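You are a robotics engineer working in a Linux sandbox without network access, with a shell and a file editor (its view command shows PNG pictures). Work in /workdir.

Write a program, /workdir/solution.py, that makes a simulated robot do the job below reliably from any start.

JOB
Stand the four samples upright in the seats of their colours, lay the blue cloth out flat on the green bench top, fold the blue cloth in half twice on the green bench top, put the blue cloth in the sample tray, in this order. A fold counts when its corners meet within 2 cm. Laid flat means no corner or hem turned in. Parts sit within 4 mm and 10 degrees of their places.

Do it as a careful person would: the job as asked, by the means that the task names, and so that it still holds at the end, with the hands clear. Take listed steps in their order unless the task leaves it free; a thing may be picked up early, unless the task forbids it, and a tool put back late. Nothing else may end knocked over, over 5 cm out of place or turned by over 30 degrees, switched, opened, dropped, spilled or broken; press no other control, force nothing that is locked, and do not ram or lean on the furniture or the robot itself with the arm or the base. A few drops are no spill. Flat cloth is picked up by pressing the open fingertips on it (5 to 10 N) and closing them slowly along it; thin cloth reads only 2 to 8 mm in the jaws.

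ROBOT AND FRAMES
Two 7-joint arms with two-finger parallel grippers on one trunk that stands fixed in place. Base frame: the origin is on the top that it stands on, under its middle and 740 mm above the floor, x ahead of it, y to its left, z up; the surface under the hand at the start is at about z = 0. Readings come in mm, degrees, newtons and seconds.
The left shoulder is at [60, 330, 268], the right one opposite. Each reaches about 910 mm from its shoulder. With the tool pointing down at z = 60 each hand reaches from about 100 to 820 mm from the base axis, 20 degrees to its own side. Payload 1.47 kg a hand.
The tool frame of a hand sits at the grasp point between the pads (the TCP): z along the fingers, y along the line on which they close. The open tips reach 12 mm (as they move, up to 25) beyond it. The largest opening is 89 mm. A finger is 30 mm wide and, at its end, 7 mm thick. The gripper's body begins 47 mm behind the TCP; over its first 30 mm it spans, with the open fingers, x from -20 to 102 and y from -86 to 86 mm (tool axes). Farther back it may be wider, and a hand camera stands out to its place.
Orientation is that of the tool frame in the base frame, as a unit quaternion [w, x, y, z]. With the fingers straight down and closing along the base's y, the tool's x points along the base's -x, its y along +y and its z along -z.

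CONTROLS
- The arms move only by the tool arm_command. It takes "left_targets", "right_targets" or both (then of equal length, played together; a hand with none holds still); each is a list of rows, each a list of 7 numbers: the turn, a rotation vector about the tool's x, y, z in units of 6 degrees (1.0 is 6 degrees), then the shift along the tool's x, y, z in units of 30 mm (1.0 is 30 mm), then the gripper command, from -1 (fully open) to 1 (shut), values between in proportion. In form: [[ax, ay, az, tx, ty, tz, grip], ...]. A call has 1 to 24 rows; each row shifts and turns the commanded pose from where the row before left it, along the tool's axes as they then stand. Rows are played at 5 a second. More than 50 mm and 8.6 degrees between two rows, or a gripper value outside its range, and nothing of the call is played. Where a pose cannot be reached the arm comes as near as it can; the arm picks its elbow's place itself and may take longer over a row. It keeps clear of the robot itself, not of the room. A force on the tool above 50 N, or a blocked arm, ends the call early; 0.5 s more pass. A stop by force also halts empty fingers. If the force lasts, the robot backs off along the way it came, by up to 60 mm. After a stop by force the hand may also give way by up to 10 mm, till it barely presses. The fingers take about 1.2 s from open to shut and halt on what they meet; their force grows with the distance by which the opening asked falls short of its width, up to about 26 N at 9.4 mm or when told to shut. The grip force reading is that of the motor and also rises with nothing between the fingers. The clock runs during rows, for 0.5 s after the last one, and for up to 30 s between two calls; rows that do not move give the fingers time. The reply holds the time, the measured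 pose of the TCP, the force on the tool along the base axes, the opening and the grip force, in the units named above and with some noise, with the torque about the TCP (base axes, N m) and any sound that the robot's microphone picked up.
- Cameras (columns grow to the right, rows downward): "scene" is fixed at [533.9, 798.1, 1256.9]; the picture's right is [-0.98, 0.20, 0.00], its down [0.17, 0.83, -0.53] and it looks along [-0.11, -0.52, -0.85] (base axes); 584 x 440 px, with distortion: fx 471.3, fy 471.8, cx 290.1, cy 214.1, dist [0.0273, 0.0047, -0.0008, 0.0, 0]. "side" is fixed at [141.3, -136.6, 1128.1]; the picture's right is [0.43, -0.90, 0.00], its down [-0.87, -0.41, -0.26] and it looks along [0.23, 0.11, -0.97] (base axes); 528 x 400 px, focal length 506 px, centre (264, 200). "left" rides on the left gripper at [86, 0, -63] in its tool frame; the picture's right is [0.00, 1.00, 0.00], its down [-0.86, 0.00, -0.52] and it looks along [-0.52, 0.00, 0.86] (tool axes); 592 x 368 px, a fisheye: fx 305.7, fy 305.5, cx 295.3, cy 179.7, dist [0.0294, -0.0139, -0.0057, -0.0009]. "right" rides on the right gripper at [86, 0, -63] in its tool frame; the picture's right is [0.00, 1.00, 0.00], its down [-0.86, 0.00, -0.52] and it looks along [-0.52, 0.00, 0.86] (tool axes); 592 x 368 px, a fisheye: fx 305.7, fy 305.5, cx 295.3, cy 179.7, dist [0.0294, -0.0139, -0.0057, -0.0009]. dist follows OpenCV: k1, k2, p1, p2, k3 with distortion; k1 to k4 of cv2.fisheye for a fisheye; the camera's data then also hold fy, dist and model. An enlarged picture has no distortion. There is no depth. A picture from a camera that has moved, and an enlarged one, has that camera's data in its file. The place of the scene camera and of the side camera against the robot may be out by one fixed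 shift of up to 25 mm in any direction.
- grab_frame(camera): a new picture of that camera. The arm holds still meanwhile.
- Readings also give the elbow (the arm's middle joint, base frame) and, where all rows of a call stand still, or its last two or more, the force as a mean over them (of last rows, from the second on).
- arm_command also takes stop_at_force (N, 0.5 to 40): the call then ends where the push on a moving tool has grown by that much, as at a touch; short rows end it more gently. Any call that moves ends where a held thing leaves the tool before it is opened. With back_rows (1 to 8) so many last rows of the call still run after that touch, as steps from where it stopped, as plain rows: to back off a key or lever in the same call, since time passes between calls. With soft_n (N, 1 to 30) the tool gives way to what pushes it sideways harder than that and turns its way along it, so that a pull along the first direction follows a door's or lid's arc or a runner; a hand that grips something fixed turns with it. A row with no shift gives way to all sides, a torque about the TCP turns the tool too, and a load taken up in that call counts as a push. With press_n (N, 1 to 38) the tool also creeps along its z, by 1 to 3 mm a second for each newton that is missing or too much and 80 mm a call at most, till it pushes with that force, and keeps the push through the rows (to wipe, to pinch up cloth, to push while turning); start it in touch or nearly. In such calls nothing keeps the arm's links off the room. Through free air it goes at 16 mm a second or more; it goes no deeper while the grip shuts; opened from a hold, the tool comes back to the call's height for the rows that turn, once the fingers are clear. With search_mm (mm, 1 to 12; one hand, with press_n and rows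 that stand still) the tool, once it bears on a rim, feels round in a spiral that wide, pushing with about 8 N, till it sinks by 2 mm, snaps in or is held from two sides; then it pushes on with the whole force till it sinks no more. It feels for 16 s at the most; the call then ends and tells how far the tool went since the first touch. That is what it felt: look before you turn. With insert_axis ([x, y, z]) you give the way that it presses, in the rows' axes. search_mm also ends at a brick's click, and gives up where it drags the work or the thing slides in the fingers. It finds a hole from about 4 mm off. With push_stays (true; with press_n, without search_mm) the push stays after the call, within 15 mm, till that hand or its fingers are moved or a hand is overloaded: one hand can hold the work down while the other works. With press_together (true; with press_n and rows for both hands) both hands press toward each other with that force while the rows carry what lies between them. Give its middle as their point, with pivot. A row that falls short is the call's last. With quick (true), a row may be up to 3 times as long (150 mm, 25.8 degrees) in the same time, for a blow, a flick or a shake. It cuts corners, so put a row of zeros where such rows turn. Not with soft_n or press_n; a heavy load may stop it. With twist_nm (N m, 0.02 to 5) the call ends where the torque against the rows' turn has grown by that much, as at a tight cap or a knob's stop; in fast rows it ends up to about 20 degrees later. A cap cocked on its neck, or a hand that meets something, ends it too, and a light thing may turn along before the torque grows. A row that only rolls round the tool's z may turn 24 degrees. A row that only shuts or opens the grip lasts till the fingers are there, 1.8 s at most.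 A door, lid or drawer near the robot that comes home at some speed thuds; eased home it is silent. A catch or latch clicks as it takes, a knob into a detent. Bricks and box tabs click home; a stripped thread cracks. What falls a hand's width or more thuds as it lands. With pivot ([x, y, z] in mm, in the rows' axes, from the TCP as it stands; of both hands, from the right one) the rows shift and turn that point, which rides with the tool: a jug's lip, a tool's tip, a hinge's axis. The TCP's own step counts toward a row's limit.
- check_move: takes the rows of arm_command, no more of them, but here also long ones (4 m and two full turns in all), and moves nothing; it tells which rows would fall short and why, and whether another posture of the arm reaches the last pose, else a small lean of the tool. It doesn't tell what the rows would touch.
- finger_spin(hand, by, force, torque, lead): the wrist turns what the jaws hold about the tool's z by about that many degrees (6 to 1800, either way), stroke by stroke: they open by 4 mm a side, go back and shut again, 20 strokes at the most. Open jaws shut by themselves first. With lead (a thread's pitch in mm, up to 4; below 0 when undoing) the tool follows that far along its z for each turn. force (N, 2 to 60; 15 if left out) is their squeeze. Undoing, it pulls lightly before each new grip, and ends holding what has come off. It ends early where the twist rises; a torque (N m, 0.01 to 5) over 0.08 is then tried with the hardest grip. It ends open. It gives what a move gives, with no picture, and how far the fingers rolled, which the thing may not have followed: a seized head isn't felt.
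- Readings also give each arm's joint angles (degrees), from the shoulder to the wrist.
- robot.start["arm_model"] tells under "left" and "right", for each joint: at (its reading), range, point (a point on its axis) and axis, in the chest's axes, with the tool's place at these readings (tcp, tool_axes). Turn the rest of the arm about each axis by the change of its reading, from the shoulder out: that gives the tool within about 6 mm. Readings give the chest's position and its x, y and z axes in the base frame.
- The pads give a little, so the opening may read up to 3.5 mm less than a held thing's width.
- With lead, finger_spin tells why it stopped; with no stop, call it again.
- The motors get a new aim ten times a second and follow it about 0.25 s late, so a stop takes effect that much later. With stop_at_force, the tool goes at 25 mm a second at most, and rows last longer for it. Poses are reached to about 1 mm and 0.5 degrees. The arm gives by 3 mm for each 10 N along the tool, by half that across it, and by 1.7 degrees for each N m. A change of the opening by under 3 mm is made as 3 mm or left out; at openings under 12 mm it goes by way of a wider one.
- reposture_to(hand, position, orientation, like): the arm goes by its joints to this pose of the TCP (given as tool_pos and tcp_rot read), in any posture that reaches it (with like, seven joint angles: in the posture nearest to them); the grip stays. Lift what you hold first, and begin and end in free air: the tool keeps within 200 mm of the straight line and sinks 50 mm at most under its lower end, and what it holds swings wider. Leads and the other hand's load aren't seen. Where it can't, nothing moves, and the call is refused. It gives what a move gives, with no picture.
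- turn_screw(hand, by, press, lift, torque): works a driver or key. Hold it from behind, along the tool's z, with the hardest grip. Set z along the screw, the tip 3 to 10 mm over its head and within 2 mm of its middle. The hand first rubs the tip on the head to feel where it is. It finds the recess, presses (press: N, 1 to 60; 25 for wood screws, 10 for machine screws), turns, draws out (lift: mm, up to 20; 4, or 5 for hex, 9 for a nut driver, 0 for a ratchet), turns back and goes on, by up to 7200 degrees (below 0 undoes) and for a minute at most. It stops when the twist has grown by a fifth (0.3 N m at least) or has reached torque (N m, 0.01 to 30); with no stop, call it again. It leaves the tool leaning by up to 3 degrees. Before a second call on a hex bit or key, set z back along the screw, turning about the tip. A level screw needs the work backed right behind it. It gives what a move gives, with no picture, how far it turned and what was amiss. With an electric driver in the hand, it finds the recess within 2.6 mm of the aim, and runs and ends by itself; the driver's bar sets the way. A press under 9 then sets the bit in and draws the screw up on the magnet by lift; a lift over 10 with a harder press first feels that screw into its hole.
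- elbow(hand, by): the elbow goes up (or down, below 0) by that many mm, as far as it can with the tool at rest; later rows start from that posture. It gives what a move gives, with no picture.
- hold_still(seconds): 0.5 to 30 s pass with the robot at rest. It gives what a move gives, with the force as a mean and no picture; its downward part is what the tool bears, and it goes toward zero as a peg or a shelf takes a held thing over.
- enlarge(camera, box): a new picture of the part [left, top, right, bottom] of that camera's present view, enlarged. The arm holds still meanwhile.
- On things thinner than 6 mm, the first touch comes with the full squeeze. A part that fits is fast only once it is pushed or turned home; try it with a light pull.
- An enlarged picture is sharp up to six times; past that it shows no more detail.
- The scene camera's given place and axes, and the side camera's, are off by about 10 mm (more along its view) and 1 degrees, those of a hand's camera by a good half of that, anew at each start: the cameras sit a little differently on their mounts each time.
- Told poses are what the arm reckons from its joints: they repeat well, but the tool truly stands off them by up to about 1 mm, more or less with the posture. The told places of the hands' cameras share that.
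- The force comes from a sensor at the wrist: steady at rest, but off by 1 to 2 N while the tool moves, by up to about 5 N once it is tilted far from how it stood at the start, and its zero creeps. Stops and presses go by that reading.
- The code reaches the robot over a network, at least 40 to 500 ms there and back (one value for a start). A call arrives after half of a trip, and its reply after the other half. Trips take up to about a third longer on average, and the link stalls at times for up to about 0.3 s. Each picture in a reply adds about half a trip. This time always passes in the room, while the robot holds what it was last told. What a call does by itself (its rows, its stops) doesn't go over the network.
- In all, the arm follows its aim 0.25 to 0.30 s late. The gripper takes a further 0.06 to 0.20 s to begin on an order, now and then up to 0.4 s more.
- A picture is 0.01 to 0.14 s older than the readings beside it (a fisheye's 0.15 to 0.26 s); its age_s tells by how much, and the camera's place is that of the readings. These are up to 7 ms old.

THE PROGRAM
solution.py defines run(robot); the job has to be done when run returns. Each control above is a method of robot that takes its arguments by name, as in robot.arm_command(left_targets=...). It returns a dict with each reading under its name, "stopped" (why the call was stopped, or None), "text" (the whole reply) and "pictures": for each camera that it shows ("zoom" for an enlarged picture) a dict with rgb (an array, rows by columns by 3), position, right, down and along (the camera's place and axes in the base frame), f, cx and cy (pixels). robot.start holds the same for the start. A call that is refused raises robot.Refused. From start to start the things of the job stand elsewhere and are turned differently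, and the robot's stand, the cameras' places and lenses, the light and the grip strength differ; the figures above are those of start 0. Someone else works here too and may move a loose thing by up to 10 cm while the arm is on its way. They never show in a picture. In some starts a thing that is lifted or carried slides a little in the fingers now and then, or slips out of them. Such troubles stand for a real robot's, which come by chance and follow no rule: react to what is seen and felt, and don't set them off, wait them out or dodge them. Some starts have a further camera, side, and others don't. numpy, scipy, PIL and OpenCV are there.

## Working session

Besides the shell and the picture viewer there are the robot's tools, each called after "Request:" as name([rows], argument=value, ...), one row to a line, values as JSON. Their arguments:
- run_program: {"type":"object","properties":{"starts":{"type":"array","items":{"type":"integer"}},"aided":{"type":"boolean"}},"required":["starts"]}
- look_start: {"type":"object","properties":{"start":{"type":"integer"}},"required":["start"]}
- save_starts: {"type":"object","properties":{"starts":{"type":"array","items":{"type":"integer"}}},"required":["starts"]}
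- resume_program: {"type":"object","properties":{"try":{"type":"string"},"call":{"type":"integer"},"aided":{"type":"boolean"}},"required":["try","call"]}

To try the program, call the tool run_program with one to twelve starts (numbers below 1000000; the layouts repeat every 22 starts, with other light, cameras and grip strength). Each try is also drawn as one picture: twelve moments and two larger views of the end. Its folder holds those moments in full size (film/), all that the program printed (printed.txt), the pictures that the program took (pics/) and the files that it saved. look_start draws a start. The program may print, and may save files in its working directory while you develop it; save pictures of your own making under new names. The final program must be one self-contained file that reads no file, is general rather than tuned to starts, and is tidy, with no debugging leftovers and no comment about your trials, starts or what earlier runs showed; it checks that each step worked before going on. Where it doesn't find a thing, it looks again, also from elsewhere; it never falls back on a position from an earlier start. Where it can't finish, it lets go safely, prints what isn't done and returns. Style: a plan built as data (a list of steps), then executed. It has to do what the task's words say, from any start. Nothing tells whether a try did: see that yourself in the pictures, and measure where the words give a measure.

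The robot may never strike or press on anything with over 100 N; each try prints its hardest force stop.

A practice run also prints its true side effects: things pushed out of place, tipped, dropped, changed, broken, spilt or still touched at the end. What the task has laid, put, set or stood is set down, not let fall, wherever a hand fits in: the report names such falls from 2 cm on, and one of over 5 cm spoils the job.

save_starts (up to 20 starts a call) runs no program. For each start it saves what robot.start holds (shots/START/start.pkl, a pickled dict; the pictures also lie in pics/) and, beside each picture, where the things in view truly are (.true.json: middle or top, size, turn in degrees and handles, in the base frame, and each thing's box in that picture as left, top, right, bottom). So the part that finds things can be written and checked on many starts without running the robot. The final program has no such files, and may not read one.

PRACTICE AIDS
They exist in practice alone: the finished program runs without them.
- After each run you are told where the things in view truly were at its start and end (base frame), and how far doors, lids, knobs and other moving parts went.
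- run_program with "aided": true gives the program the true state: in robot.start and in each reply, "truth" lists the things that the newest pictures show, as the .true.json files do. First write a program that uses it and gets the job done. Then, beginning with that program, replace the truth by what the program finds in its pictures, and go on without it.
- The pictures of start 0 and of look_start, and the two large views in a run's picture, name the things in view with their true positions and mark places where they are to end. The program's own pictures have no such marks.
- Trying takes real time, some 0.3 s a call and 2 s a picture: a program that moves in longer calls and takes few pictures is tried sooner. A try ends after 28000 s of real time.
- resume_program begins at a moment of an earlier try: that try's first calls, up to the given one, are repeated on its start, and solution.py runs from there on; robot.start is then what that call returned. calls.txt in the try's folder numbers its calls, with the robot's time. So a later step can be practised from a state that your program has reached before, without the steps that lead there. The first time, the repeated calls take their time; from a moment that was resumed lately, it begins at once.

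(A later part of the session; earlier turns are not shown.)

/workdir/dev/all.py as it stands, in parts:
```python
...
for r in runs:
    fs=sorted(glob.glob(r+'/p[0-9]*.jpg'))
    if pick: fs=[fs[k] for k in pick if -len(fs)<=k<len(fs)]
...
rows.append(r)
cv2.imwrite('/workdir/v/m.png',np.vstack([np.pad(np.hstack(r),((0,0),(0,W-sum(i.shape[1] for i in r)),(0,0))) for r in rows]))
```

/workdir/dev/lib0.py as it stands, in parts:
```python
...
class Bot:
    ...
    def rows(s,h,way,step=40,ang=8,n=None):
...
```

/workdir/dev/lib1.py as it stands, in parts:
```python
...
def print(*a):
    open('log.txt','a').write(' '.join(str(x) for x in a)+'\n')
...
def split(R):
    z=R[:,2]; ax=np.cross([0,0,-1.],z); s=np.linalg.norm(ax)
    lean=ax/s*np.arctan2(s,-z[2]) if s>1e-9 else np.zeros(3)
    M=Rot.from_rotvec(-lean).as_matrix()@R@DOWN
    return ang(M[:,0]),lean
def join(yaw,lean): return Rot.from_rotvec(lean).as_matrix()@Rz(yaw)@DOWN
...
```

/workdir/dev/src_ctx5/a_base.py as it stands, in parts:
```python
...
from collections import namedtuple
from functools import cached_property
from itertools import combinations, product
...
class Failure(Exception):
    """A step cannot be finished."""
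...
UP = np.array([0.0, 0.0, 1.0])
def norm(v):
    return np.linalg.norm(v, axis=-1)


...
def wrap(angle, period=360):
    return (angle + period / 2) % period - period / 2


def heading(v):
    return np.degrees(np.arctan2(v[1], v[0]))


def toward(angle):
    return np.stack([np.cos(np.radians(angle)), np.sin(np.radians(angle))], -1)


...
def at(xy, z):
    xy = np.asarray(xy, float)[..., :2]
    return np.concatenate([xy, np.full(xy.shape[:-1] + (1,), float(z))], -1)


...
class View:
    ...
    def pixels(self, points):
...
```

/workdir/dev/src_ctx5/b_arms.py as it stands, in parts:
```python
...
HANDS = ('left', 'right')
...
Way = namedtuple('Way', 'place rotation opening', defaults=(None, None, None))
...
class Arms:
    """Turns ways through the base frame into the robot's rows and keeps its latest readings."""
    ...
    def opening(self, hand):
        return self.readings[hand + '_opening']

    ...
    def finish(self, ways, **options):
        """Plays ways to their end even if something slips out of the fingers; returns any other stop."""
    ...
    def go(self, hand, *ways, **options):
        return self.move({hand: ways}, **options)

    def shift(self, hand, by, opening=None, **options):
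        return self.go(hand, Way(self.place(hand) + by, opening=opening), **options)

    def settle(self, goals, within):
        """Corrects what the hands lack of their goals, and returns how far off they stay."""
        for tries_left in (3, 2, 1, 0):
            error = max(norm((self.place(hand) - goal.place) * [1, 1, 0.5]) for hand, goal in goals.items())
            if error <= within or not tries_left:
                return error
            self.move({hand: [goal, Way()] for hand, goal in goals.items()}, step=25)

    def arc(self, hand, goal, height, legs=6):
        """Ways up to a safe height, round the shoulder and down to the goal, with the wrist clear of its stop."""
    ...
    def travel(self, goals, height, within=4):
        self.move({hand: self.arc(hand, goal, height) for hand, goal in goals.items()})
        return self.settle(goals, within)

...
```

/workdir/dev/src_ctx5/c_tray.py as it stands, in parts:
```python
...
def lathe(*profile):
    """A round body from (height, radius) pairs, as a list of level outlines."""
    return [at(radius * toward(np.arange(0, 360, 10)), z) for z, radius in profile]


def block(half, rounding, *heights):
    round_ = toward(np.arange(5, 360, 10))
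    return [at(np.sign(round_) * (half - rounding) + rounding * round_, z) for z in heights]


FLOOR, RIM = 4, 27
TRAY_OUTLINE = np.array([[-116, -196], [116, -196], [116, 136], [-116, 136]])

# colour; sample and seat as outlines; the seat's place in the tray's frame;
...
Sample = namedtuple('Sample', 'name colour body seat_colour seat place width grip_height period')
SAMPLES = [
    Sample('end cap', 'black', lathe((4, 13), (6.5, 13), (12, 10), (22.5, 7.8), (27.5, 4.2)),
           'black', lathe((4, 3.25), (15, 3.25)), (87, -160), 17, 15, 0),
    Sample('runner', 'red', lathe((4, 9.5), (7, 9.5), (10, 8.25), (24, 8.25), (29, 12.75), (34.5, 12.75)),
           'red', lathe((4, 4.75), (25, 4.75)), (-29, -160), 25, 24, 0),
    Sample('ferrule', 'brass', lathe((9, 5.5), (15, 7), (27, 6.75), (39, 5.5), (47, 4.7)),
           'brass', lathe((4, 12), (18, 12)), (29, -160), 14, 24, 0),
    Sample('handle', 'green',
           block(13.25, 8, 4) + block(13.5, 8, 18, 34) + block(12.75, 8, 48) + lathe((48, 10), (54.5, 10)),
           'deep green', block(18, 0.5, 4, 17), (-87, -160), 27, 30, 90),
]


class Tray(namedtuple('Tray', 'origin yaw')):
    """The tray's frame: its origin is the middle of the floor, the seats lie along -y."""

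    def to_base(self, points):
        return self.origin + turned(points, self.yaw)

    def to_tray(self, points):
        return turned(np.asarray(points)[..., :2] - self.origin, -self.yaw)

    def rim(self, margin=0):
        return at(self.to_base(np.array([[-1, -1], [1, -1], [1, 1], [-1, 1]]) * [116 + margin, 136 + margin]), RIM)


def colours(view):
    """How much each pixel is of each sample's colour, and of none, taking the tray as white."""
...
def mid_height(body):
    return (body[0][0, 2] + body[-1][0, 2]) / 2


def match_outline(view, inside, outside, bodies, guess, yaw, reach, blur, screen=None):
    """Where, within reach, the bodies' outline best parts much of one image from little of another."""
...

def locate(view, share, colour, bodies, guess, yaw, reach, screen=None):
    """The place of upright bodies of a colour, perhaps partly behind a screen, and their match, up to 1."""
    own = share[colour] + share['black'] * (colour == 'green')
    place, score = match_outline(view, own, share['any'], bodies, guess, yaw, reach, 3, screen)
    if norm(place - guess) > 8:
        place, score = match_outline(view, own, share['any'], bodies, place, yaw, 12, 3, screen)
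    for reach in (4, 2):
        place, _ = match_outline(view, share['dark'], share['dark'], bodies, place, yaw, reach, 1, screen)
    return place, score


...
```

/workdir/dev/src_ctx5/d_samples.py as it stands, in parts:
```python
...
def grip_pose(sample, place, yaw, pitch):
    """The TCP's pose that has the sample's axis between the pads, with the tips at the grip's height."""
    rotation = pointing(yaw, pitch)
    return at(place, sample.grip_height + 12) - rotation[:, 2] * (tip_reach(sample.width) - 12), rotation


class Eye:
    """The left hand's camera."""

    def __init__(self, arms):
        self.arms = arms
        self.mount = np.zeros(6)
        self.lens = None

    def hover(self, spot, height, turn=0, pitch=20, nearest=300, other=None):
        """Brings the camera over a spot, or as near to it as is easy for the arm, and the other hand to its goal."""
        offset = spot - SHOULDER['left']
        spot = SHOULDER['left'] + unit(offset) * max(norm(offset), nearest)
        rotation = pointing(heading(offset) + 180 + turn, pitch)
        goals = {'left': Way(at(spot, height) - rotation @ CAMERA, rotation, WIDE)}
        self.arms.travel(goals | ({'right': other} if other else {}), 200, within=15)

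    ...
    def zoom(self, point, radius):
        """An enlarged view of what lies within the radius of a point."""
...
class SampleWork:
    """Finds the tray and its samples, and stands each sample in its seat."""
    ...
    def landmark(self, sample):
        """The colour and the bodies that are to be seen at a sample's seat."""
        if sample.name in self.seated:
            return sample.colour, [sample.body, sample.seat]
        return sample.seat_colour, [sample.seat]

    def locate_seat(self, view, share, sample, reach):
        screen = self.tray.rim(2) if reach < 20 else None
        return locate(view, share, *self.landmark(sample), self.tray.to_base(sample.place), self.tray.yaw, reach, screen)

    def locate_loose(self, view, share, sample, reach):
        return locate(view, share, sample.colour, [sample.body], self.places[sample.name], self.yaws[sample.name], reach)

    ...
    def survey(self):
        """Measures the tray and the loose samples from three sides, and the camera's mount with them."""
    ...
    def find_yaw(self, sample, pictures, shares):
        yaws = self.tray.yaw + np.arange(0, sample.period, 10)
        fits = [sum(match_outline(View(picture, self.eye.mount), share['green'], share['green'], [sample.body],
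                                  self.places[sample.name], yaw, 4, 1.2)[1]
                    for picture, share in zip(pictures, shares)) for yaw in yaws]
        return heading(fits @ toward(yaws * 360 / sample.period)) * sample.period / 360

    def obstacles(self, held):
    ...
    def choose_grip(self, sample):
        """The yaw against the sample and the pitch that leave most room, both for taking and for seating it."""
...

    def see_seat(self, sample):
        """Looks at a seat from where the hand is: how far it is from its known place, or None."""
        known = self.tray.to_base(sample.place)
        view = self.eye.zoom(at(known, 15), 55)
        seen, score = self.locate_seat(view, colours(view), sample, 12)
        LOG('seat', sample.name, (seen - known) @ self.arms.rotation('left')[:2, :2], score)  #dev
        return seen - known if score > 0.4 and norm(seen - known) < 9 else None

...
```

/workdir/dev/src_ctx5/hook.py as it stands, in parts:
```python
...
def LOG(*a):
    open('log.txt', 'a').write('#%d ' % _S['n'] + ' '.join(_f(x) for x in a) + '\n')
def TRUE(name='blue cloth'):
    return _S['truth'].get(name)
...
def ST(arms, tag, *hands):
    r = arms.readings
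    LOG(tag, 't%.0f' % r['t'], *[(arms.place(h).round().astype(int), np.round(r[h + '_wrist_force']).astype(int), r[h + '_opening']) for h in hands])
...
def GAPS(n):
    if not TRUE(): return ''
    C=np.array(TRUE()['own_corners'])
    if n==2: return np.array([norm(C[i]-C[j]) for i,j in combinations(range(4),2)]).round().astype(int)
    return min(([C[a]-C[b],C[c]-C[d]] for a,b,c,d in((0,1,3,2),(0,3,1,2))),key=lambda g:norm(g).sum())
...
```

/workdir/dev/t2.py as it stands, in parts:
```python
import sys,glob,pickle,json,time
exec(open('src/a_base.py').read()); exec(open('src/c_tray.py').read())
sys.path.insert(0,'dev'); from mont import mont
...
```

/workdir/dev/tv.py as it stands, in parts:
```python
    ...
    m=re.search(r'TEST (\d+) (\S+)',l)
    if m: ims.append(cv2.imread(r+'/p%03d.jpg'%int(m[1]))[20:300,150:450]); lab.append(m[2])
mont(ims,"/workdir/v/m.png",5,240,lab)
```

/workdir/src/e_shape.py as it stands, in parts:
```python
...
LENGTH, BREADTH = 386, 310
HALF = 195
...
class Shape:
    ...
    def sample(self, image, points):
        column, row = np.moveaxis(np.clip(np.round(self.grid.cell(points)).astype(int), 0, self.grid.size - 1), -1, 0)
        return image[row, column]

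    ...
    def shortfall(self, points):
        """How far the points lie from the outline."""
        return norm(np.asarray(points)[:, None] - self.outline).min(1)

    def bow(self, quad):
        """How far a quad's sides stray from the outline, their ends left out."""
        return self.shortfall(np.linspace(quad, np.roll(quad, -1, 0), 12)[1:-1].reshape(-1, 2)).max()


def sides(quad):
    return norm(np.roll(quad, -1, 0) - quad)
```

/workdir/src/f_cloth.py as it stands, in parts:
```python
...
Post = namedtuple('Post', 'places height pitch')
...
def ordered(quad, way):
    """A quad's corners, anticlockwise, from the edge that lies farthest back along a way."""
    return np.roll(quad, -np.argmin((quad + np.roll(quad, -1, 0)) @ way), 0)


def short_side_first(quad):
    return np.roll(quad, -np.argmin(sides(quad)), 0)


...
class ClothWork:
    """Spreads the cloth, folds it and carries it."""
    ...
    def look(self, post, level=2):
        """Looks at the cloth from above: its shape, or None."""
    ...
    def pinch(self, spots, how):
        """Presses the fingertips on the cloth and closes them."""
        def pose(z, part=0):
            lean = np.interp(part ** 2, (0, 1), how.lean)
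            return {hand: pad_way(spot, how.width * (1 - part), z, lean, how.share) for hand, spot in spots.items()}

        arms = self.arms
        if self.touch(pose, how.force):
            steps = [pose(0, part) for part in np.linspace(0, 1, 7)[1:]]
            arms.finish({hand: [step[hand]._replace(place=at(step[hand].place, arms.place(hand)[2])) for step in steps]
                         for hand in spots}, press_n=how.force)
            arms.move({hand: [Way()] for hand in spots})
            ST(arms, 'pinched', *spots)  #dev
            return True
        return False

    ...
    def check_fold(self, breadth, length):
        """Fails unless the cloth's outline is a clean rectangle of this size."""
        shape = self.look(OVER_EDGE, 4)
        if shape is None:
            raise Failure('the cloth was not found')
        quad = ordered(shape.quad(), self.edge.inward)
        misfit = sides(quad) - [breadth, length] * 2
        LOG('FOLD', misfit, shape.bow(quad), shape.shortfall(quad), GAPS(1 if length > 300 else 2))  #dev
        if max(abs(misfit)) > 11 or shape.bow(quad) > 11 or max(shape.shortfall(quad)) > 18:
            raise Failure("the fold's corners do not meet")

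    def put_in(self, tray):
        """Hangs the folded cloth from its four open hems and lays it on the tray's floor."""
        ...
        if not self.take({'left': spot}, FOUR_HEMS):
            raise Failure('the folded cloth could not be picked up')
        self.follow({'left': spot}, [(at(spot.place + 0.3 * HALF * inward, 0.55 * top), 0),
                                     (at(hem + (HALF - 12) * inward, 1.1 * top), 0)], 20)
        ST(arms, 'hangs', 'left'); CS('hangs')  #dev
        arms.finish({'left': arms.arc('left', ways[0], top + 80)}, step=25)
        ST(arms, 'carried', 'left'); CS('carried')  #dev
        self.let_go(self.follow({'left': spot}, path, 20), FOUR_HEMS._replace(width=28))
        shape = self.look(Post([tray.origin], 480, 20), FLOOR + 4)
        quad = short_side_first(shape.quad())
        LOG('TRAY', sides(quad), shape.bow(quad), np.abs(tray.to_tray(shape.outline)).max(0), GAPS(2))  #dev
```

```bash
cd /workdir && python - <<'EOF'
s=open('src/c_tray.py').read()
a=s.index("SAMPLES = ["); b=s.index("]\n\n\nclass Tray")
s=s[:a]+'''SAMPLES = [
    Sample('handle', 'green',
           block(13.25, 8, 4) + block(13.5, 8, 18, 34) + block(12.75, 8, 48) + lathe((48, 10), (54.5, 10)),
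           'deep green', block(18, 0.5, 4, 17), (-87, -160), 27, 30, 90),
    Sample('ferrule', 'brass', lathe((9, 5.5), (15, 7), (27, 6.75), (39, 5.5), (47, 4.7)),
           'brass', lathe((4, 12), (18, 12)), (29, -160), 14, 24, 0),
    Sample('runner', 'red', lathe((4, 9.5), (7, 9.5), (10, 8.25), (24, 8.25), (29, 12.75), (34.5, 12.75)),
           'red', lathe((4, 4.75), (25, 4.75)), (-29, -160), 25, 24, 0),
    Sample('end cap', 'black', lathe((4, 13), (6.5, 13), (12, 10), (22.5, 7.8), (27.5, 4.2)),
           'black', lathe((4, 3.25), (15, 3.25)), (87, -160), 17, 15, 0),
'''+s[b:]
s=s.replace('''def locate(view, share, colour, bodies, guess, yaw, reach, screen=None):
    """The place of upright bodies of a colour, perhaps partly behind a screen, and their match, up to 1."""
''','''def locate(view, share, colour, bodies, guess, yaw, reach, screen=None, tint=0):
    """The place of bodies of a colour, perhaps partly behind a screen, and their match, up to 1.

    The last fit goes by darkness, with tint times the colour added where shadows would mislead it.
    """
''')
s=s.replace('''    for reach in (4, 2):
        place, _ = match_outline(view, share['dark'], share['dark'], bodies, place, yaw, reach, 1, screen)''','''    sharp = share['dark'] + tint * share[colour]
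    for reach in (4, 2):
        place, _ = match_outline(view, sharp, sharp, bodies, place, yaw, reach, 1, screen)''')
open('src/c_tray.py','w').write(s)

s=open('src/d_samples.py').read()
s=s.replace('''        screen = self.tray.rim(2) if reach < 20 else None
        return locate(view, share, *self.landmark(sample), self.tray.to_base(sample.place), self.tray.yaw, reach, screen)''','''        tray = self.tray
        screen = tray.rim(2) if reach < 20 else None
        return locate(view, share, *self.landmark(sample), tray.to_base(sample.place), tray.yaw, reach, screen, tint=1)''')
a=s.index("    def see_seat(self, sample):")
s=s[:a]+'''    def look_at_seat(self, sample):
        """Looks at a seat from where the hand is: how far it is from its known place, and whether it is filled."""
        known = self.tray.to_base(sample.place)
        view = self.eye.zoom(at(known, 25), 60)
        share = colours(view)
        seen, score = self.locate_seat(view, share, sample, 12)
        LOG('seat', sample.name, (seen - known) @ self.arms.rotation('left')[:2, :2], score, filled(view, share, sample, seen))  #dev
        return seen - known if score > 0.4 else None, filled(view, share, sample, seen)

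    def holds(self, sample):
        return abs(self.arms.opening('left') - sample.width) < 5

    def take(self, sample, yaw, pitch):
        """Grips a standing sample and lifts it: the pose at which it was gripped, or None."""
        arms, known = self.arms, self.places[sample.name]
        place, rotation = grip_pose(sample, known, yaw, pitch)
        arms.travel({'left': Way(place + 70 * UP, rotation, sample.width + 24)}, 110)
        view = self.eye.zoom(at(known, mid_height(sample.body)), 55)
        seen, score = self.locate_loose(view, colours(view), sample, 12)
        LOG('hover', sample.name, (seen - known) @ rotation[:2, :2], score)  #dev
        if score < 0.5 or norm(seen - known) > 9:
            return None
        goal = Way(place + at(seen - known, 0), rotation)
        blocked = arms.go('left', Way(goal.place + 45 * UP, rotation)) or arms.go('left', goal, stop_at_force=6)
        if not blocked and arms.settle({'left': goal}, 0.7) < 3:
            arms.go('left', Way(opening=sample.width + 4), Way(opening=0), rows=4)
            ST(arms, 'gripped', 'left')  #dev
            if self.holds(sample):
                arms.shift('left', LIFT * UP, step=15)
                return goal
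            arms.go('left', Way(opening=sample.width + 24), rows=4)
        arms.shift('left', 70 * UP)
        return None

    def lower(self, sample, goal, beyond):
        """Carries the held sample over a goal and lowers it till it bears: how high above the goal, or None."""
        arms = self.arms
        over = Way(goal.place + LIFT * UP, goal.rotation)
        if arms.go('left', *arms.arc('left', over, 0), step=25) or not self.holds(sample):
            return None
        arms.settle({'left': over}, 0.5)
        arms.go('left', Way(goal.place - beyond * UP, goal.rotation), step=3, stop_at_force=4)
        ST(arms, 'lowered', 'left'); LOG('   off', arms.place('left') - goal.place)  #dev
        return arms.place('left')[2] - goal.place[2] if self.holds(sample) else None

    def insert(self, sample, goal):
        """Lowers the held sample into its seat, feeling for the way in if it meets the seat's top."""
        arms = self.arms
        height = self.lower(sample, goal, 1)
        if height is not None and height > 4:
            arms.go('left', Way(), rows=4, press_n=8, search_mm=4, insert_axis=(goal.rotation.T @ -UP).tolist())
            ST(arms, 'SEARCHED', 'left'); LOG('   off', arms.place('left') - goal.place, arms.readings['stopped'])  #dev
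        return height is not None and arms.place('left')[2] <= goal.place[2] + 4

    def release(self):
        self.arms.finish({'left': [Way(opening=self.arms.opening('left') + 8), Way()]}, rows=3)
        self.arms.finish({'left': [Way(self.arms.place('left') + 70 * UP)]}, step=20)

    def try_to_seat(self, sample):
        """Looks at the seat, brings the sample there and looks again; what does not go in is put back."""
        arms, tray = self.arms, self.tray
        turn, pitch = self.choose_grip(sample)
        place, rotation = grip_pose(sample, tray.to_base(sample.place), self.seat_yaw(sample) + turn, pitch)
        arms.travel({'left': Way(place + 70 * UP, rotation, sample.width + 24)}, 130)
        off, _ = self.look_at_seat(sample)
        if off is None or norm(off) > 7:
            return False
        origin = self.take(sample, self.yaws[sample.name] + turn, pitch)
        if origin is None:
            return False
        if not self.insert(sample, Way(place + at(off * (norm(off) < 2.5), 0), rotation)):
            ST(arms, 'FAILED', 'left')  #dev
            arms.finish({'left': [Way(at(arms.place('left'), place[2] + LIFT + 10))]}, step=15)
            if self.holds(sample):
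                self.lower(sample, origin, 8)
            self.release()
            return False
        self.release()
        self.seated.add(sample.name)
        if not self.look_at_seat(sample)[1]:
            self.seated.remove(sample.name)
        return sample.name in self.seated

    def seat_yaw(self, sample):
        return self.tray.yaw + (wrap(self.yaws[sample.name] - self.tray.yaw, sample.period or 360) * 0)

    def stand(self, sample):
        for attempt in range(5):
            if attempt or self.tray is None:
                self.survey()
            if sample.name in self.seated:
                return
            if sample.name not in self.places:
                LOG('LOST', TRUE({'end cap': 'black end cap', 'runner': 'red runner', 'ferrule': 'brass ferrule', 'handle': 'green handle'}[sample.name]))  #dev
                raise Failure(f'the {sample.name} was not found')
            if self.try_to_seat(sample):
                del self.places[sample.name]
                return
        raise Failure(f'the {sample.name} is not in its seat')

    def confirm(self):
        """Looks at the seats from the side: the tray must be where it was, and every seat filled."""
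        middle = self.tray.to_base([0, -160])
        for attempt in range(2):
            self.eye.hover(self.tray.to_base([0, 40]), 400)
            view = self.eye.zoom(at(middle, 25), 130)
            share = colours(view)
            seen = [self.locate_seat(view, share, sample, 8)[0] for sample in SAMPLES]
            empty = [sample.name for sample, place in zip(SAMPLES, seen) if not filled(view, share, sample, place)]
            LOG('confirm', empty, [place - self.tray.to_base(s.place) for s, place in zip(SAMPLES, seen)])  #dev
            if not empty:
                return
            self.survey()
        raise Failure(f'not in its seat: {", ".join(empty)}')
'''
s=s.replace('''        place, rotation = grip_pose(sample, tray.to_base(sample.place), self.seat_yaw(sample) + turn, pitch)''','''        place, rotation = grip_pose(sample, tray.to_base(sample.place), tray.yaw + turn, pitch)''')
s=s.replace('''    def seat_yaw(self, sample):
        return self.tray.yaw + (wrap(self.yaws[sample.name] - self.tray.yaw, sample.period or 360) * 0)

''','')
s=s.replace('''        return heading(fits @ toward(yaws * 360 / sample.period)) * sample.period / 360
''','''        yaw = heading(fits @ toward(yaws * 360 / sample.period)) * sample.period / 360
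        return self.tray.yaw + wrap(yaw - self.tray.yaw, sample.period)
''')
s=s.replace('''class Eye:''','''def filled(view, share, sample, place):
    """Whether the top of a sample shows above a seat, in a slanting view."""
    column, line = view.pixels(sample.body[-1] * [0.6, 0.6, 1] + at(place, 0)).T.astype(np.float32)
    return cv2.remap(np.float32(share['any']), column[None], line[None], cv2.INTER_LINEAR).mean() > 0.7


class Eye:''')
open('src/d_samples.py','w').write(s)
s=open('src/c_tray.py').read()
s=s.replace("FLOOR, RIM = 4, 27\n","FLOOR, RIM = 4, 27\nLIFT = 48\n")
open('src/c_tray.py','w').write(s)

s=open('src/f_cloth.py').read()
s=s.replace('''        arms = self.arms
        quad = ordered(self.shape.quad(), -self.edge.inward)
''','''        arms = self.arms
        quad = ordered(self.check_fold(BREADTH / 2 + 4, HALF), -self.edge.inward)
''')
s=s.replace('''            raise Failure("the fold's corners do not meet")
''','''            raise Failure("the fold's corners do not meet")
        return quad
''')
s=s.replace('''        shape = self.look(Post([tray.origin], 480, 20), FLOOR + 4)
        quad = short_side_first(shape.quad())
        LOG('TRAY', sides(quad), shape.bow(quad), np.abs(tray.to_tray(shape.outline)).max(0), GAPS(2))  #dev
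''','''        shape = self.look(Post([tray.origin], 480, 20), FLOOR + 4)
        if shape is None or (np.abs(tray.to_tray(shape.outline)) > [116, 136]).any():
            raise Failure('the cloth is not in the tray')
        quad = ordered(shape.quad(), toward(tray.yaw + 90))
        LOG('TRAY', sides(quad) - [BREADTH / 2 + 4, HALF] * 2, shape.bow(quad), shape.shortfall(quad), np.abs(tray.to_tray(shape.outline)).max(0), GAPS(2))  #dev
''')
open('src/f_cloth.py','w').write(s)
EOF
cat > src/g_plan.py <<'EOF'


# ---------------------------------------------------------------- the job

RETRIES = 4

# what the step is for, what does and checks it, and the step to go back to if it fails
Step = namedtuple('Step', 'name action back', defaults=(None,))


def make_plan(samples, cloth):
    flat = 'lay the cloth flat'
    return [*(Step(f'stand the {sample.name} in its seat', partial(samples.stand, sample)) for sample in SAMPLES),
            Step("find the bench's edge", cloth.find_edge),
            Step(flat, cloth.spread),
            Step('fold the cloth once', cloth.fold_lengthwise, flat),
            Step('fold the cloth again', cloth.fold_across, flat),
            Step('check the tray', samples.confirm),
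            Step('put the cloth in the tray', lambda: cloth.put_in(samples.tray), flat),
            Step('check the samples', samples.confirm)]


def let_go_safely(arms):
    """Sets down what the hands hold, and lifts them clear."""
    for hand in HANDS:
        if arms.asked[hand] == 0:
            arms.go(hand, Way(at(arms.place(hand), 30)), stop_at_force=4)
            arms.finish({hand: [Way(opening=arms.opening(hand) + 20)]}, rows=4)
        arms.go(hand, Way(at(arms.place(hand), max(arms.place(hand)[2], 150))))


def run(robot):
    arms = Arms(robot)
    eye = Eye(arms)
    plan = make_plan(SampleWork(arms, eye), ClothWork(arms, eye))
    names = [step.name for step in plan]
    index, retries = 0, RETRIES
    while index < len(plan):
        step = plan[index]
        try:
            LOG('STEP', step.name, 't%.0f' % arms.readings['t'])  #dev
            step.action()
            index += 1
        except (Failure, robot.Refused, ValueError, cv2.error) as trouble:
            print(f'Could not {step.name}: {trouble}')
            LOG('TROUBLE', step.name, trouble, '' if isinstance(trouble, Failure) else traceback.format_exc()[-700:])  #dev
            let_go_safely(arms)
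            if not retries:
                print('Not done:', '; '.join(names[index:]))
                return
            retries -= 1
            index = names.index(step.back or step.name)
    print('Done.')
EOF
sed -i 's/from functools import cached_property/from functools import cached_property, partial/' src/a_base.py
sed -i 's/^RETRIES = 4/RETRIES = 1/' src/g_plan.py; sh build.sh
```

```text
(no output)
```

Request:
run_program(starts=[66,67,68,70], aided=true)

```text
start 66: the program ran to its end; ended at 568 s after 272 calls; force stops 0; side effects: none; picture: runs/092_start66/film.png
truly, at the start (base frame, mm): green handle middle [409.0, 406.0, 30.0], turned -18.0 degrees; red runner middle [374.0, 317.0, 20.0], turned -18.0 degrees; brass ferrule middle [287.0, 341.0, 27.0], turned -18.0 degrees; black end cap middle [322.0, 429.0, 16.0], turned -18.0 degrees; blue cloth middle [226.0, -231.0, 23.0], its own corners [[221.0, -230.0, 1.0], [271.0, -331.0, 24.0], [280.0, -272.0, 63.0], [128.0, -118.0, 2.0]], 22% lying open; green bench top top [345.0, 95.0, 0.0], turned -90.0 degrees; sample tray top [352.0, 393.0, 4.0], turned -18.0 degrees; sample tray middle [343.0, 365.0, 14.0], turned -18.0 degrees
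truly, at the end (base frame, mm): green handle middle [220.0, 268.0, 31.0], turned -20.0 degrees; red runner middle [275.0, 250.0, 21.0], turned -18.0 degrees; brass ferrule middle [330.0, 231.0, 28.0], turned -19.0 degrees; black end cap middle [385.0, 213.0, 17.0], turned -34.0 degrees; blue cloth middle [226.0, -231.0, 23.0], its own corners [[221.0, -230.0, 1.0], [271.0, -331.0, 24.0], [280.0, -272.0, 63.0], [128.0, -118.0, 2.0]], 22% lying open; green bench top top [345.0, 95.0, 0.0], turned -90.0 degrees; sample tray top [352.0, 393.0, 4.0], turned -18.0 degrees; sample tray middle [343.0, 364.0, 14.0], turned -18.0 degrees
Could not stand the end cap in its seat: the end cap is not in its seat
Could not stand the end cap in its seat: the end cap is not in its seat
Not done: stand the end cap in its seat; find the bench's edge; lay the cloth flat; fold the cloth once; fold the cloth again; check the tray; put the cloth in the tray; check the samples

start 67: the program ran to its end; ended at 814 s after 408 calls; force stops 0; side effects: none; picture: runs/092_start67/film.png
truly, at the start (base frame, mm): green handle middle [107.0, 534.0, 30.0], turned -170.0 degrees; red runner middle [96.0, 629.0, 20.0], turned -171.0 degrees; brass ferrule middle [184.0, 648.0, 27.0], turned -170.0 degrees; black end cap middle [195.0, 554.0, 16.0], turned -170.0 degrees; blue cloth middle [177.0, -124.0, 20.0], its own corners [[197.0, -102.0, 3.0], [241.0, -237.0, 3.0], [203.0, -192.0, 41.0], [73.0, 0.0, 1.0]], 28% lying open; green bench top top [345.0, 195.0, 0.0], turned -90.0 degrees; sample tray top [151.0, 572.0, 4.0], turned -170.0 degrees; sample tray middle [146.0, 602.0, 14.0], turned -170.0 degrees
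truly, at the end (base frame, mm): green handle middle [209.0, 743.0, 31.0], turned -171.0 degrees; red runner middle [153.0, 734.0, 21.0], turned -170.0 degrees; brass ferrule middle [95.0, 724.0, 28.0], turned -170.0 degrees; black end cap middle [38.0, 714.0, 17.0], turned -171.0 degrees; blue cloth middle [431.0, -255.0, 4.0], its own corners [[349.0, -443.0, -10.0], [371.0, -431.0, -13.0], [372.0, -52.0, 4.0], [360.0, -94.0, 4.0]], 48% lying open; green bench top top [345.0, 195.0, 0.0], turned -90.0 degrees; sample tray top [151.0, 571.0, 4.0], turned -170.0 degrees
Could not fold the cloth again: the cloth's end could not be gripped
Could not fold the cloth once: the fold's corners do not meet
Not done: fold the cloth once; fold the cloth again; check the tray; put the cloth in the tray; check the samples

start 68: the program ran to its end; ended at 491 s after 226 calls; force stops 0; side effects: none; picture: runs/092_start68/film.png
truly, at the start (base frame, mm): green handle middle [154.0, 689.0, 30.0], turned 38.0 degrees; red runner middle [209.0, 612.0, 20.0], turned 38.0 degrees; brass ferrule middle [141.0, 552.0, 27.0], turned 38.0 degrees; black end cap middle [86.0, 630.0, 16.0], turned 38.0 degrees; blue cloth middle [229.0, -89.0, 20.0], its own corners [[209.0, -85.0, 1.0], [250.0, -206.0, 5.0], [254.0, -166.0, 41.0], [125.0, 22.0, 2.0]], 26% lying open; green bench top top [345.0, 245.0, 0.0], turned -90.0 degrees; sample tray top [133.0, 635.0, 4.0], turned 38.0 degrees; sample tray middle [152.0, 611.0, 14.0], turned 38.0 degrees
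truly, at the end (base frame, mm): green handle middle [165.0, 455.0, 31.0], turned 37.0 degrees; red runner middle [211.0, 491.0, 21.0], turned 36.0 degrees; brass ferrule middle [256.0, 528.0, 28.0], turned 37.0 degrees; black end cap middle [301.0, 564.0, 17.0], turned 37.0 degrees; blue cloth middle [111.0, 660.0, 12.0], its own corners [[32.0, 714.0, 5.0], [18.0, 687.0, 7.0], [9.0, 699.0, 5.0], [79.0, 674.0, 20.0]], 23% lying open; green bench top top [345.0, 245.0, 0.0], turned -90.0 degrees; sample tray top [134.0, 635.0, 4.0], turned 38.0 degrees; sample tray middle [152.0, 611.0, 14.0], turned 38.0 degrees
Done.

start 70: the program ran to its end; ended at 568 s after 266 calls; force stops 0; side effects: none; picture: runs/092_start70/film.png
truly, at the start (base frame, mm): green handle middle [290.0, 652.0, 30.0], turned -87.0 degrees; red runner middle [195.0, 651.0, 20.0], turned -87.0 degrees; brass ferrule middle [184.0, 741.0, 27.0], turned -87.0 degrees; black end cap middle [280.0, 741.0, 16.0], turned -87.0 degrees; blue cloth middle [133.0, -165.0, 22.0], its own corners [[142.0, -166.0, 1.0], [189.0, -252.0, 28.0], [119.0, -257.0, 1.0], [19.0, -88.0, 1.0]], 26% lying open; green bench top top [295.0, 245.0, 0.0], turned -90.0 degrees; sample tray top [257.0, 700.0, 4.0], turned -87.0 degrees; sample tray middle [227.0, 698.0, 14.0], turned -87.0 degrees
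truly, at the end (base frame, mm): green handle middle [94.0, 780.0, 31.0], turned -89.0 degrees; red runner middle [96.0, 722.0, 21.0], turned -87.0 degrees; brass ferrule middle [100.0, 663.0, 28.0], turned -86.0 degrees; black end cap middle [103.0, 606.0, 17.0], turned -87.0 degrees; blue cloth middle [133.0, -165.0, 22.0], its own corners [[142.0, -166.0, 1.0], [189.0, -252.0, 28.0], [119.0, -257.0, 1.0], [19.0, -88.0, 1.0]], 26% lying open; green bench top top [295.0, 245.0, 0.0], turned -90.0 degrees; sample tray top [258.0, 701.0, 4.0], turned -87.0 degrees; sample tray middle [228.0, 700.0, 14.0], turned -87.0 degrees
Could not stand the end cap in its seat: the end cap is not in its seat
Could not stand the end cap in its seat: the end cap is not in its seat
Not done: stand the end cap in its seat; find the bench's edge; lay the cloth flat; fold the cloth once; fold the cloth again; check the tray; put the cloth in the tray; check the samples
```

```bash
cd /workdir; for s in 66 70; do sed -n '/STEP stand the end cap/,$p' runs/092_start$s/log.txt | cut -c1-170 | head -12; done; echo; grep -h ' seat ' runs/092*/log.txt | grep -v STEP | cut -d' ' -f3- | tr '\n' '|' | cut -c1-1800; echo; for s in 67 68; do echo == $s;  sed -n "/STEP find the bench/,\$p" runs/092_start$s/log.txt | grep -vE 'pinched|  lay|stretched|pinned|stroked' | cut -c1-190; done
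```

```text
#96 STEP stand the end cap in its seat t187
#96 grip end cap (270,0) 4.8
#99 seat end cap [0.19,0.63] 0.84 False
#102 hover end cap [0.63,1.11] 0.81
#105 gripped t203 ([324,429,40],[0,0,0],18.0)
#107   STOPPED stopped in row 7 (left hand): the held thing left the tool; the commanded pose is now the measured one
#107 FAILED t206 ([370,341,88],[0,0,0],0.00)
#113 outline [345,366] 162 0.64
#116 ends (0.07,0.78)
#123 sample end cap [355,379] 0.79
#123 survey 15 [-0.46,-0.46,0.01,-3.1,-1.39,-3.2] ([352,393],342) {end cap:[354,379]} {end cap:342}
#123 grip end cap (270,0) 5.1
#104 STEP stand the end cap in its seat t219
#104 grip end cap (270,0) 4.6
#107 seat end cap [0.78,-2.0] 0.83 False
#110 hover end cap [2.1,-1.66] 0.81
#115 gripped t238 ([281,743,39],[0,0,0],18.0)
#119 lowered t248 ([103,606,40],[0,0,0],18.0)
#119    off [0.09,-0.07,0.34]
#123 seat end cap [-0.06,-2.6] 0.75 False
#126 outline [229,703] 93 0.67
#129 ends (0.02,0.79)
#136 sample end cap [103,606] 0.68
#136 survey 12 [-0.31,0.23,-0.14,0.25,-2.4,8.0] ([258,702],273) {end cap:[103,607]} {end cap:273}

handle [-0.13,0.87] 0.82 False|handle [0.15,0.77] 0.91 True|ferrule [0.67,0.03] 0.90 False|ferrule [-0.02,-0.02] 0.92 False|ferrule [-0.26,0.56] 0.86 True|runner [0.31,0.03] 0.95 False|runner [-0.09,0.85] 0.85 True|end cap [0.19,0.63] 0.84 False|end cap [-0.28,-0.33] 0.84 False|end cap [-1.23,0.01] 0.79 False|end cap [-9.0,2.3] 0.50 False|end cap [-8.8,2.7] 0.50 False|end cap [-9.2,2.6] 0.51 False|stand the end cap in its seat the end cap is not in its seat |end cap [-8.9,2.5] 0.50 False|end cap [-8.6,2.7] 0.52 False|end cap [-9.1,3.1] 0.51 False|end cap [-8.7,2.8] 0.51 False|end cap [-9.4,2.5] 0.50 False|stand the end cap in its seat the end cap is not in its seat |handle [0.39,-0.82] 0.57 False|handle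 [0.51,-1.01] 0.87 True|ferrule [-0.47,-0.50] 0.89 False|ferrule [-0.85,-0.84] 0.91 True|runner [-0.03,-0.84] 0.95 False|runner [-0.57,-1.46] 0.86 True|end cap [-1.61,-1.30] 0.85 False|end cap [-2.5,-1.71] 0.84 True|handle [0.29,0.28] 0.64 False|handle [4.3,0.36] 0.57 True|ferrule [0.68,0.37] 0.89 False|ferrule [0.55,0.70] 0.86 True|runner [0.40,0.81] 0.95 False|runner [-0.98,1.16] 0.81 True|end cap [0.80,0.89] 0.92 False|end cap [0.23,1.56] 0.90 True|handle [0.06,0.10] 0.76 False|handle [4.8,0.12] 0.70 False|handle [0.01,-0.82] 0.64 True|handle [-0.15,-1.05] 0.94 True|ferrule [0.10,-0.04] 0.92 False|ferrule [0.32,-1.25] 0.84 True|runner [0.80,-1.52] 0.94 False|runner [0.74,-2.9] 0.86 True|end cap [0.78,-2.0] 0.83 False|end cap [-0.06,-2.6] 0.75 False|end cap [2.8,9.0] 0.47 False|end cap [2.3,9.3] 0.46 False|end cap [2.4,8.9] 0.45 False|end cap [2.3,9.4] 0.45 False|stand the end cap in its seat the end cap is not in its seat |end cap [2.7,9.4] 0.44 False|end cap [2.5,9.3] 0.44 False|end cap [3.2,9.3] 0.45 False|end cap [2.2,9.0] 0.44 False|end cap [3.1,9.2] 0.43 False|sta

== 67
#86 STEP find the bench's edge t146
#91 edge ([369,-426],[0.01,1.00]) 1.00
#91 STEP lay the cloth flat t160
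#96 look 0.26 (((197,-102,3),(241,-237,3),(203,-192,41),(73,0,1)),0.28,61.0)
#110 look 0.30 (((535,-203,1),(480,-269,2),(397,-193,1),(550,-99,2)),0.29,50.0)
#110 DRAG 2@2
#124 look 0.39 (((342,-62,11),(257,-55,2),(503,-196,2),(484,-129,1)),0.38,32.0)
#124 ENDS 383 1@0 2@111
#140 look 0.88 (((299,73,2),(585,144,1),(591,-192,1),(437,-294,2)),0.85,23.0)
#140 HEM 390 (True,True) 0@3 3@4
#155 look 0.95 (((189,164,1),(442,121,1),(500,-211,6),(195,-212,4)),0.93,21.0)
#155 quad [303,374,307,390] [6.8,3.5,40.6,2.9] [0,0,0,0] 37.5 0.85 (3@7,2@4,1@71,0@8)
#155 HEM 280 (True,False) 2@1 1@78
#173 look 0.81 (((374,174,1),(536,130,15),(595,-137,1),(289,-133,1)),0.77,29.0)
#173 HEM 320 (True,True) 0@76 3@2
#191 look 0.88 (((261,198,1),(406,162,1),(482,-155,1),(176,-144,5)),0.84,28.0)
#191 HEM 292 (True,True) 3@13 2@2
#208 look 0.98 (((206,-142,1),(209,155,1),(583,169,1),(597,-129,1)),0.95,17.0)
#208 quad [309,378,310,378] [7.3,0.11,12.6,2.2] [0,0,0,0] 6.8 4.0 (3@17,2@2,1@14,0@1)
#208 STEP fold the cloth once t397
#208 fold -90.8 ((63,-31,-47),(146,111,102))
#224 look 0.47 (((356,-63,11),(368,-71,12),(361,-444,-27),(352,-453,-11)),0.50,18.0)
#224 FOLD [-3.3,-5.6,-1.48,-1.31] 2.9 [2.2,0.62,1.42,2.8] ([-12.0,8.0,-1.00],[-9.0,-9.0,16.0])
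#224 STEP fold the cloth again t436
#224 across [412,-426] [421,-64.0] 28.2
#226 face grip t448 ([412,-432,12],[0,-2,-6],56.1)
#226    face grip [[356,-63,11],[368,-71,12],[362,-448,-21],[353,-455,-5]]
#227 TROUBLE fold the cloth again the cloth's end could not be gripped 
#229 STEP lay the cloth flat t452
#234 look 0.47 (((356,-63,11),(368,-71,12),(360,-443,-27),(352,-453,-11)),0.50,18.0)
#255 look 0.38 (((483,-234,16),(546,-129,13),(379,-19,13),(324,-97,1)),0.37,44.0)
#255 ENDS 328 2@0 0@99
#273 look 0.39 (((531,-203,5),(450,-101,1),(576,155,7),(394,-72,2)),0.39,35.0)
#273 HEM 288 (False,True) 2@4 3@1
#289 look 0.87 (((559,-129,3),(478,150,18),(178,148,1),(168,-139,1)),0.84,27.0)
#289 HEM 308 (True,True) 0@1 1@21
#305 look 0.96 (((594,-124,1),(563,147,18),(212,179,1),(212,-125,2)),0.93,21.0)
#305 quad [305,373,309,376] [5.3,8.5,7.0,0.75] [0.00,8.5,0.00,0.00] 7.7 25.3 (0@11,1@30,2@6,3@2)
#305 HEM 308 (True,True) 2@7 3@3
#323 look 0.98 (((575,-125,3),(528,159,18),(172,156,2),(187,-142,4)),0.95,18.0)
#323 quad [306,386,307,383] [7.1,0.72,2.6,17.6] [0.00,0.00,0.00,4.4] 12.7 16.4 (2@11,3@4,0@2,1@30)
#333 look 0.99 (((575,-125,3),(539,174,19),(172,156,2),(187,-142,4)),0.95,19.0)
#333 quad [306,386,307,384] [7.7,0.61,2.5,5.9] [0.00,0.00,0.00,2.2] 11.8 15.8 (2@11,3@4,0@2,1@13)
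#333 HEM 307 (True,True) 0@3 1@13
#351 look 0.98 (((592,-134,2),(574,151,22),(210,181,1),(207,-127,6)),0.93,22.0)
#351 quad [308,379,309,374] [1.05,9.6,3.7,0.74] [0.00,7.6,0.00,0.00] 2.7 10.1 (0@12,1@24,2@5,3@4)
#351 HEM 311 (True,True) 2@6 3@4
#369 look 0.99 (((549,-126,1),(538,161,22),(180,157,1),(187,-143,4)),0.95,22.0)
#369 quad [308,384,310,382] [0.96,3.2,5.7,23.3] [0.00,0.00,0.00,14.4] 9.0 18.5 (2@11,3@5,0@17,1@34)
#379 look 0.99 (((549,-126,1),(548,176,20),(180,157,1),(187,-143,4)),0.95,20.0)
#379 quad [308,386,310,379] [1.28,3.4,7.1,9.9] [0,0,0,0] 5.3 15.9 (2@11,3@5,0@19,1@17)
#390 look 0.99 (((558,-129,1),(547,175,20),(176,159,6),(193,-147,5)),0.95,20.0)
#390 quad [307,380,309,383] [1.61,0.61,2.7,7.4] [0,0,0,0] 4.7 1.87 (2@6,3@5,0@12,1@15)
#390 STEP fold the cloth once t773
#390 fold -93.0 ((68,-31,-47),(146,111,102))
#406 look 0.46 (((349,-443,-10),(371,-431,-13),(372,-52,4),(360,-94,4)),0.48,35.0)
#406 FOLD [-4.0,3.5,-20.0,8.8] 4.7 [5.4,0.86,2.9,5.7] ([-22.0,-12.0,3.0],[-12.0,-42.0,0.00])
#406 TROUBLE fold the cloth once the fold's corners do not meet 
#408 END real 2004
== 68
#86 STEP find the bench's edge t164
#91 edge ([418,-379],[0.01,1.00]) 1.00
#91 STEP lay the cloth flat t178
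#96 look 0.26 (((209,-85,1),(250,-206,5),(254,-166,41),(125,22,2)),0.26,63.0)
#110 look 0.22 (((505,-182,6),(448,-243,5),(465,-229,1),(513,-97,2)),0.21,49.0)
#110 DRAG 3@3
#124 look 0.66 (((413,17,7),(263,-7,1),(436,-195,1),(554,-265,1)),0.64,34.0)
#124 HEM 330 (False,True) 3@47 0@63
#140 look 0.87 (((538,160,4),(352,197,1),(300,-189,7),(557,-156,2)),0.84,18.0)
#140 HEM 391 (True,True) 1@2 2@0
#155 look 0.99 (((506,167,1),(199,162,1),(193,-212,6),(501,-212,4)),0.96,16.0)
#155 quad [304,388,308,387] [2.8,7.7,5.9,6.7] [0,0,0,0] 11.3 1.23 (0@4,1@10,2@3,3@6)
#155 STEP fold the cloth once t322
#155 fold 0.07 ((-58,-34,-50),(64,102,97))
#169 look 0.48 (((355,-14,1),(352,-16,1),(353,-398,-21),(410,-346,1)),0.49,14.0)
#169 FOLD [-0.23,-1.98,-2.8,-1.95] 2.6 [4.7,1.60,1.53,4.2] ([3.0,2.0,0.00],[57.0,52.0,22.0])
#169 STEP fold the cloth again t356
#169 across [412,-378] [418,-15.2] 26.9
#172 face grip t372 ([412,-403,16],[0,1,3],2.3)
#172    face grip [[354,-15,1],[352,-17,1],[353,-411,4],[410,-350,1]]
#174 turned t380 ([418,-34,39],[0,-1,0],2.3)
#174    turned [[354,-11,1],[353,-12,1],[363,-9,28],[415,-74,3]]
#182 look 0.26 (((354,-11,1),(353,-12,1),(357,-4,5),(415,-73,4)),0.26,28.0)
#182 FOLD [-2.6,-0.14,-3.0,2.6] 1.93 [2.1,1.38,1.15,4.7] [1,9,87,10,87,90]
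#182 STEP check the tray t398
#186 confirm () ([1.53,-1.09],[1.38,-0.12],[1.65,-0.82],[1.41,0.62])
#186 STEP put the cloth in the tray t407
#192 look 0.26 (((354,-11,1),(353,-12,1),(357,-4,5),(415,-73,4)),0.26,28.0)
#192 FOLD [-2.2,-0.71,-3.4,3.2] 1.37 [3.3,1.40,0.04,3.8] [1,9,87,10,87,90]
#192 carry ([429,-58.5],[-0.06,-1.00],-183,0) 47.0 (269,269,283,348,361)
#205   short 8 left [432,-33.0,28.6,176] [15,28,27,123,-12,27,46]
#212 hangs t459 ([421,-189,210],[0,0,-1],4.7)
#212    hangs [[386,-143,186],[374,-155,192],[375,-144,187],[400,-207,198]]
#215 carried t471 ([187,568,211],[0,0,0],4.3)
#215    carried [[131,579,185],[128,560,192],[121,568,186],[184,539,200]]
#223 look 0.22 (((32,714,5),(18,687,7),(9,699,5),(79,674,20)),0.23,37.0)
#223 TRAY [2.3,-23.1,-6.4,-20.8] 20.4 [3.3,5.7,3.6,15.6] [83.2,125] [30,27,64,15,64,76]
#223 STEP check the samples t486
#226 confirm () ([1.37,-1.20],[1.01,-0.09],[1.33,-0.79],[1.04,0.64])
#226 END real 1182
```

```bash
cd /workdir && cat > dev/pv.py <<'EOF'
# python dev/pv.py HEIGHT run:n,n,n run:n ...
import cv2,glob,numpy as np,sys
H=int(sys.argv[1]); ims=[]
for a in sys.argv[2:]:
    r,ns=a.split(':'); k,*st=r.split('_'); d=glob.glob('/workdir/runs/%s_start%s'%(k,st[0] if st else '*'))[0]
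    for n in ns.split(','):
        f=sorted(glob.glob(d+'/p[0-9]*.jpg'),key=lambda f:int(f.split('/p')[-1][:-4]))[int(n)] if int(n)<0 else d+'/p%03d.jpg'%int(n)
        i=cv2.imread(f); i=cv2.resize(i,(int(i.shape[1]*H/i.shape[0]),H),interpolation=cv2.INTER_AREA)
        cv2.putText(i,r+':'+f.split('/p')[-1][:-4],(3,13),0,0.45,(0,255,255),1); ims.append(i)
W=1300; rows=[];r=[];w=0
for i in ims:
    if w+i.shape[1]>W: rows.append(r);r=[];w=0
    r.append(i);w+=i.shape[1]
rows.append(r); W=max(sum(i.shape[1] for i in r) for r in rows)
cv2.imwrite('/workdir/v/m.png',np.vstack([np.pad(np.hstack(r),((0,0),(0,W-sum(i.shape[1] for i in r)),(0,0))) for r in rows]))
EOF
python dev/pv.py 325 092_67:208,224,305,323,390,406 092_68:155,169,182,223 092_70:123,119 2>&1 | tail -1;  python dev/pv.py 325 092_67:208,224,305,323,390,406 092_68:155,169,182,223 092_70:123
```

```text
AttributeError: 'NoneType' object has no attribute 'shape'
```

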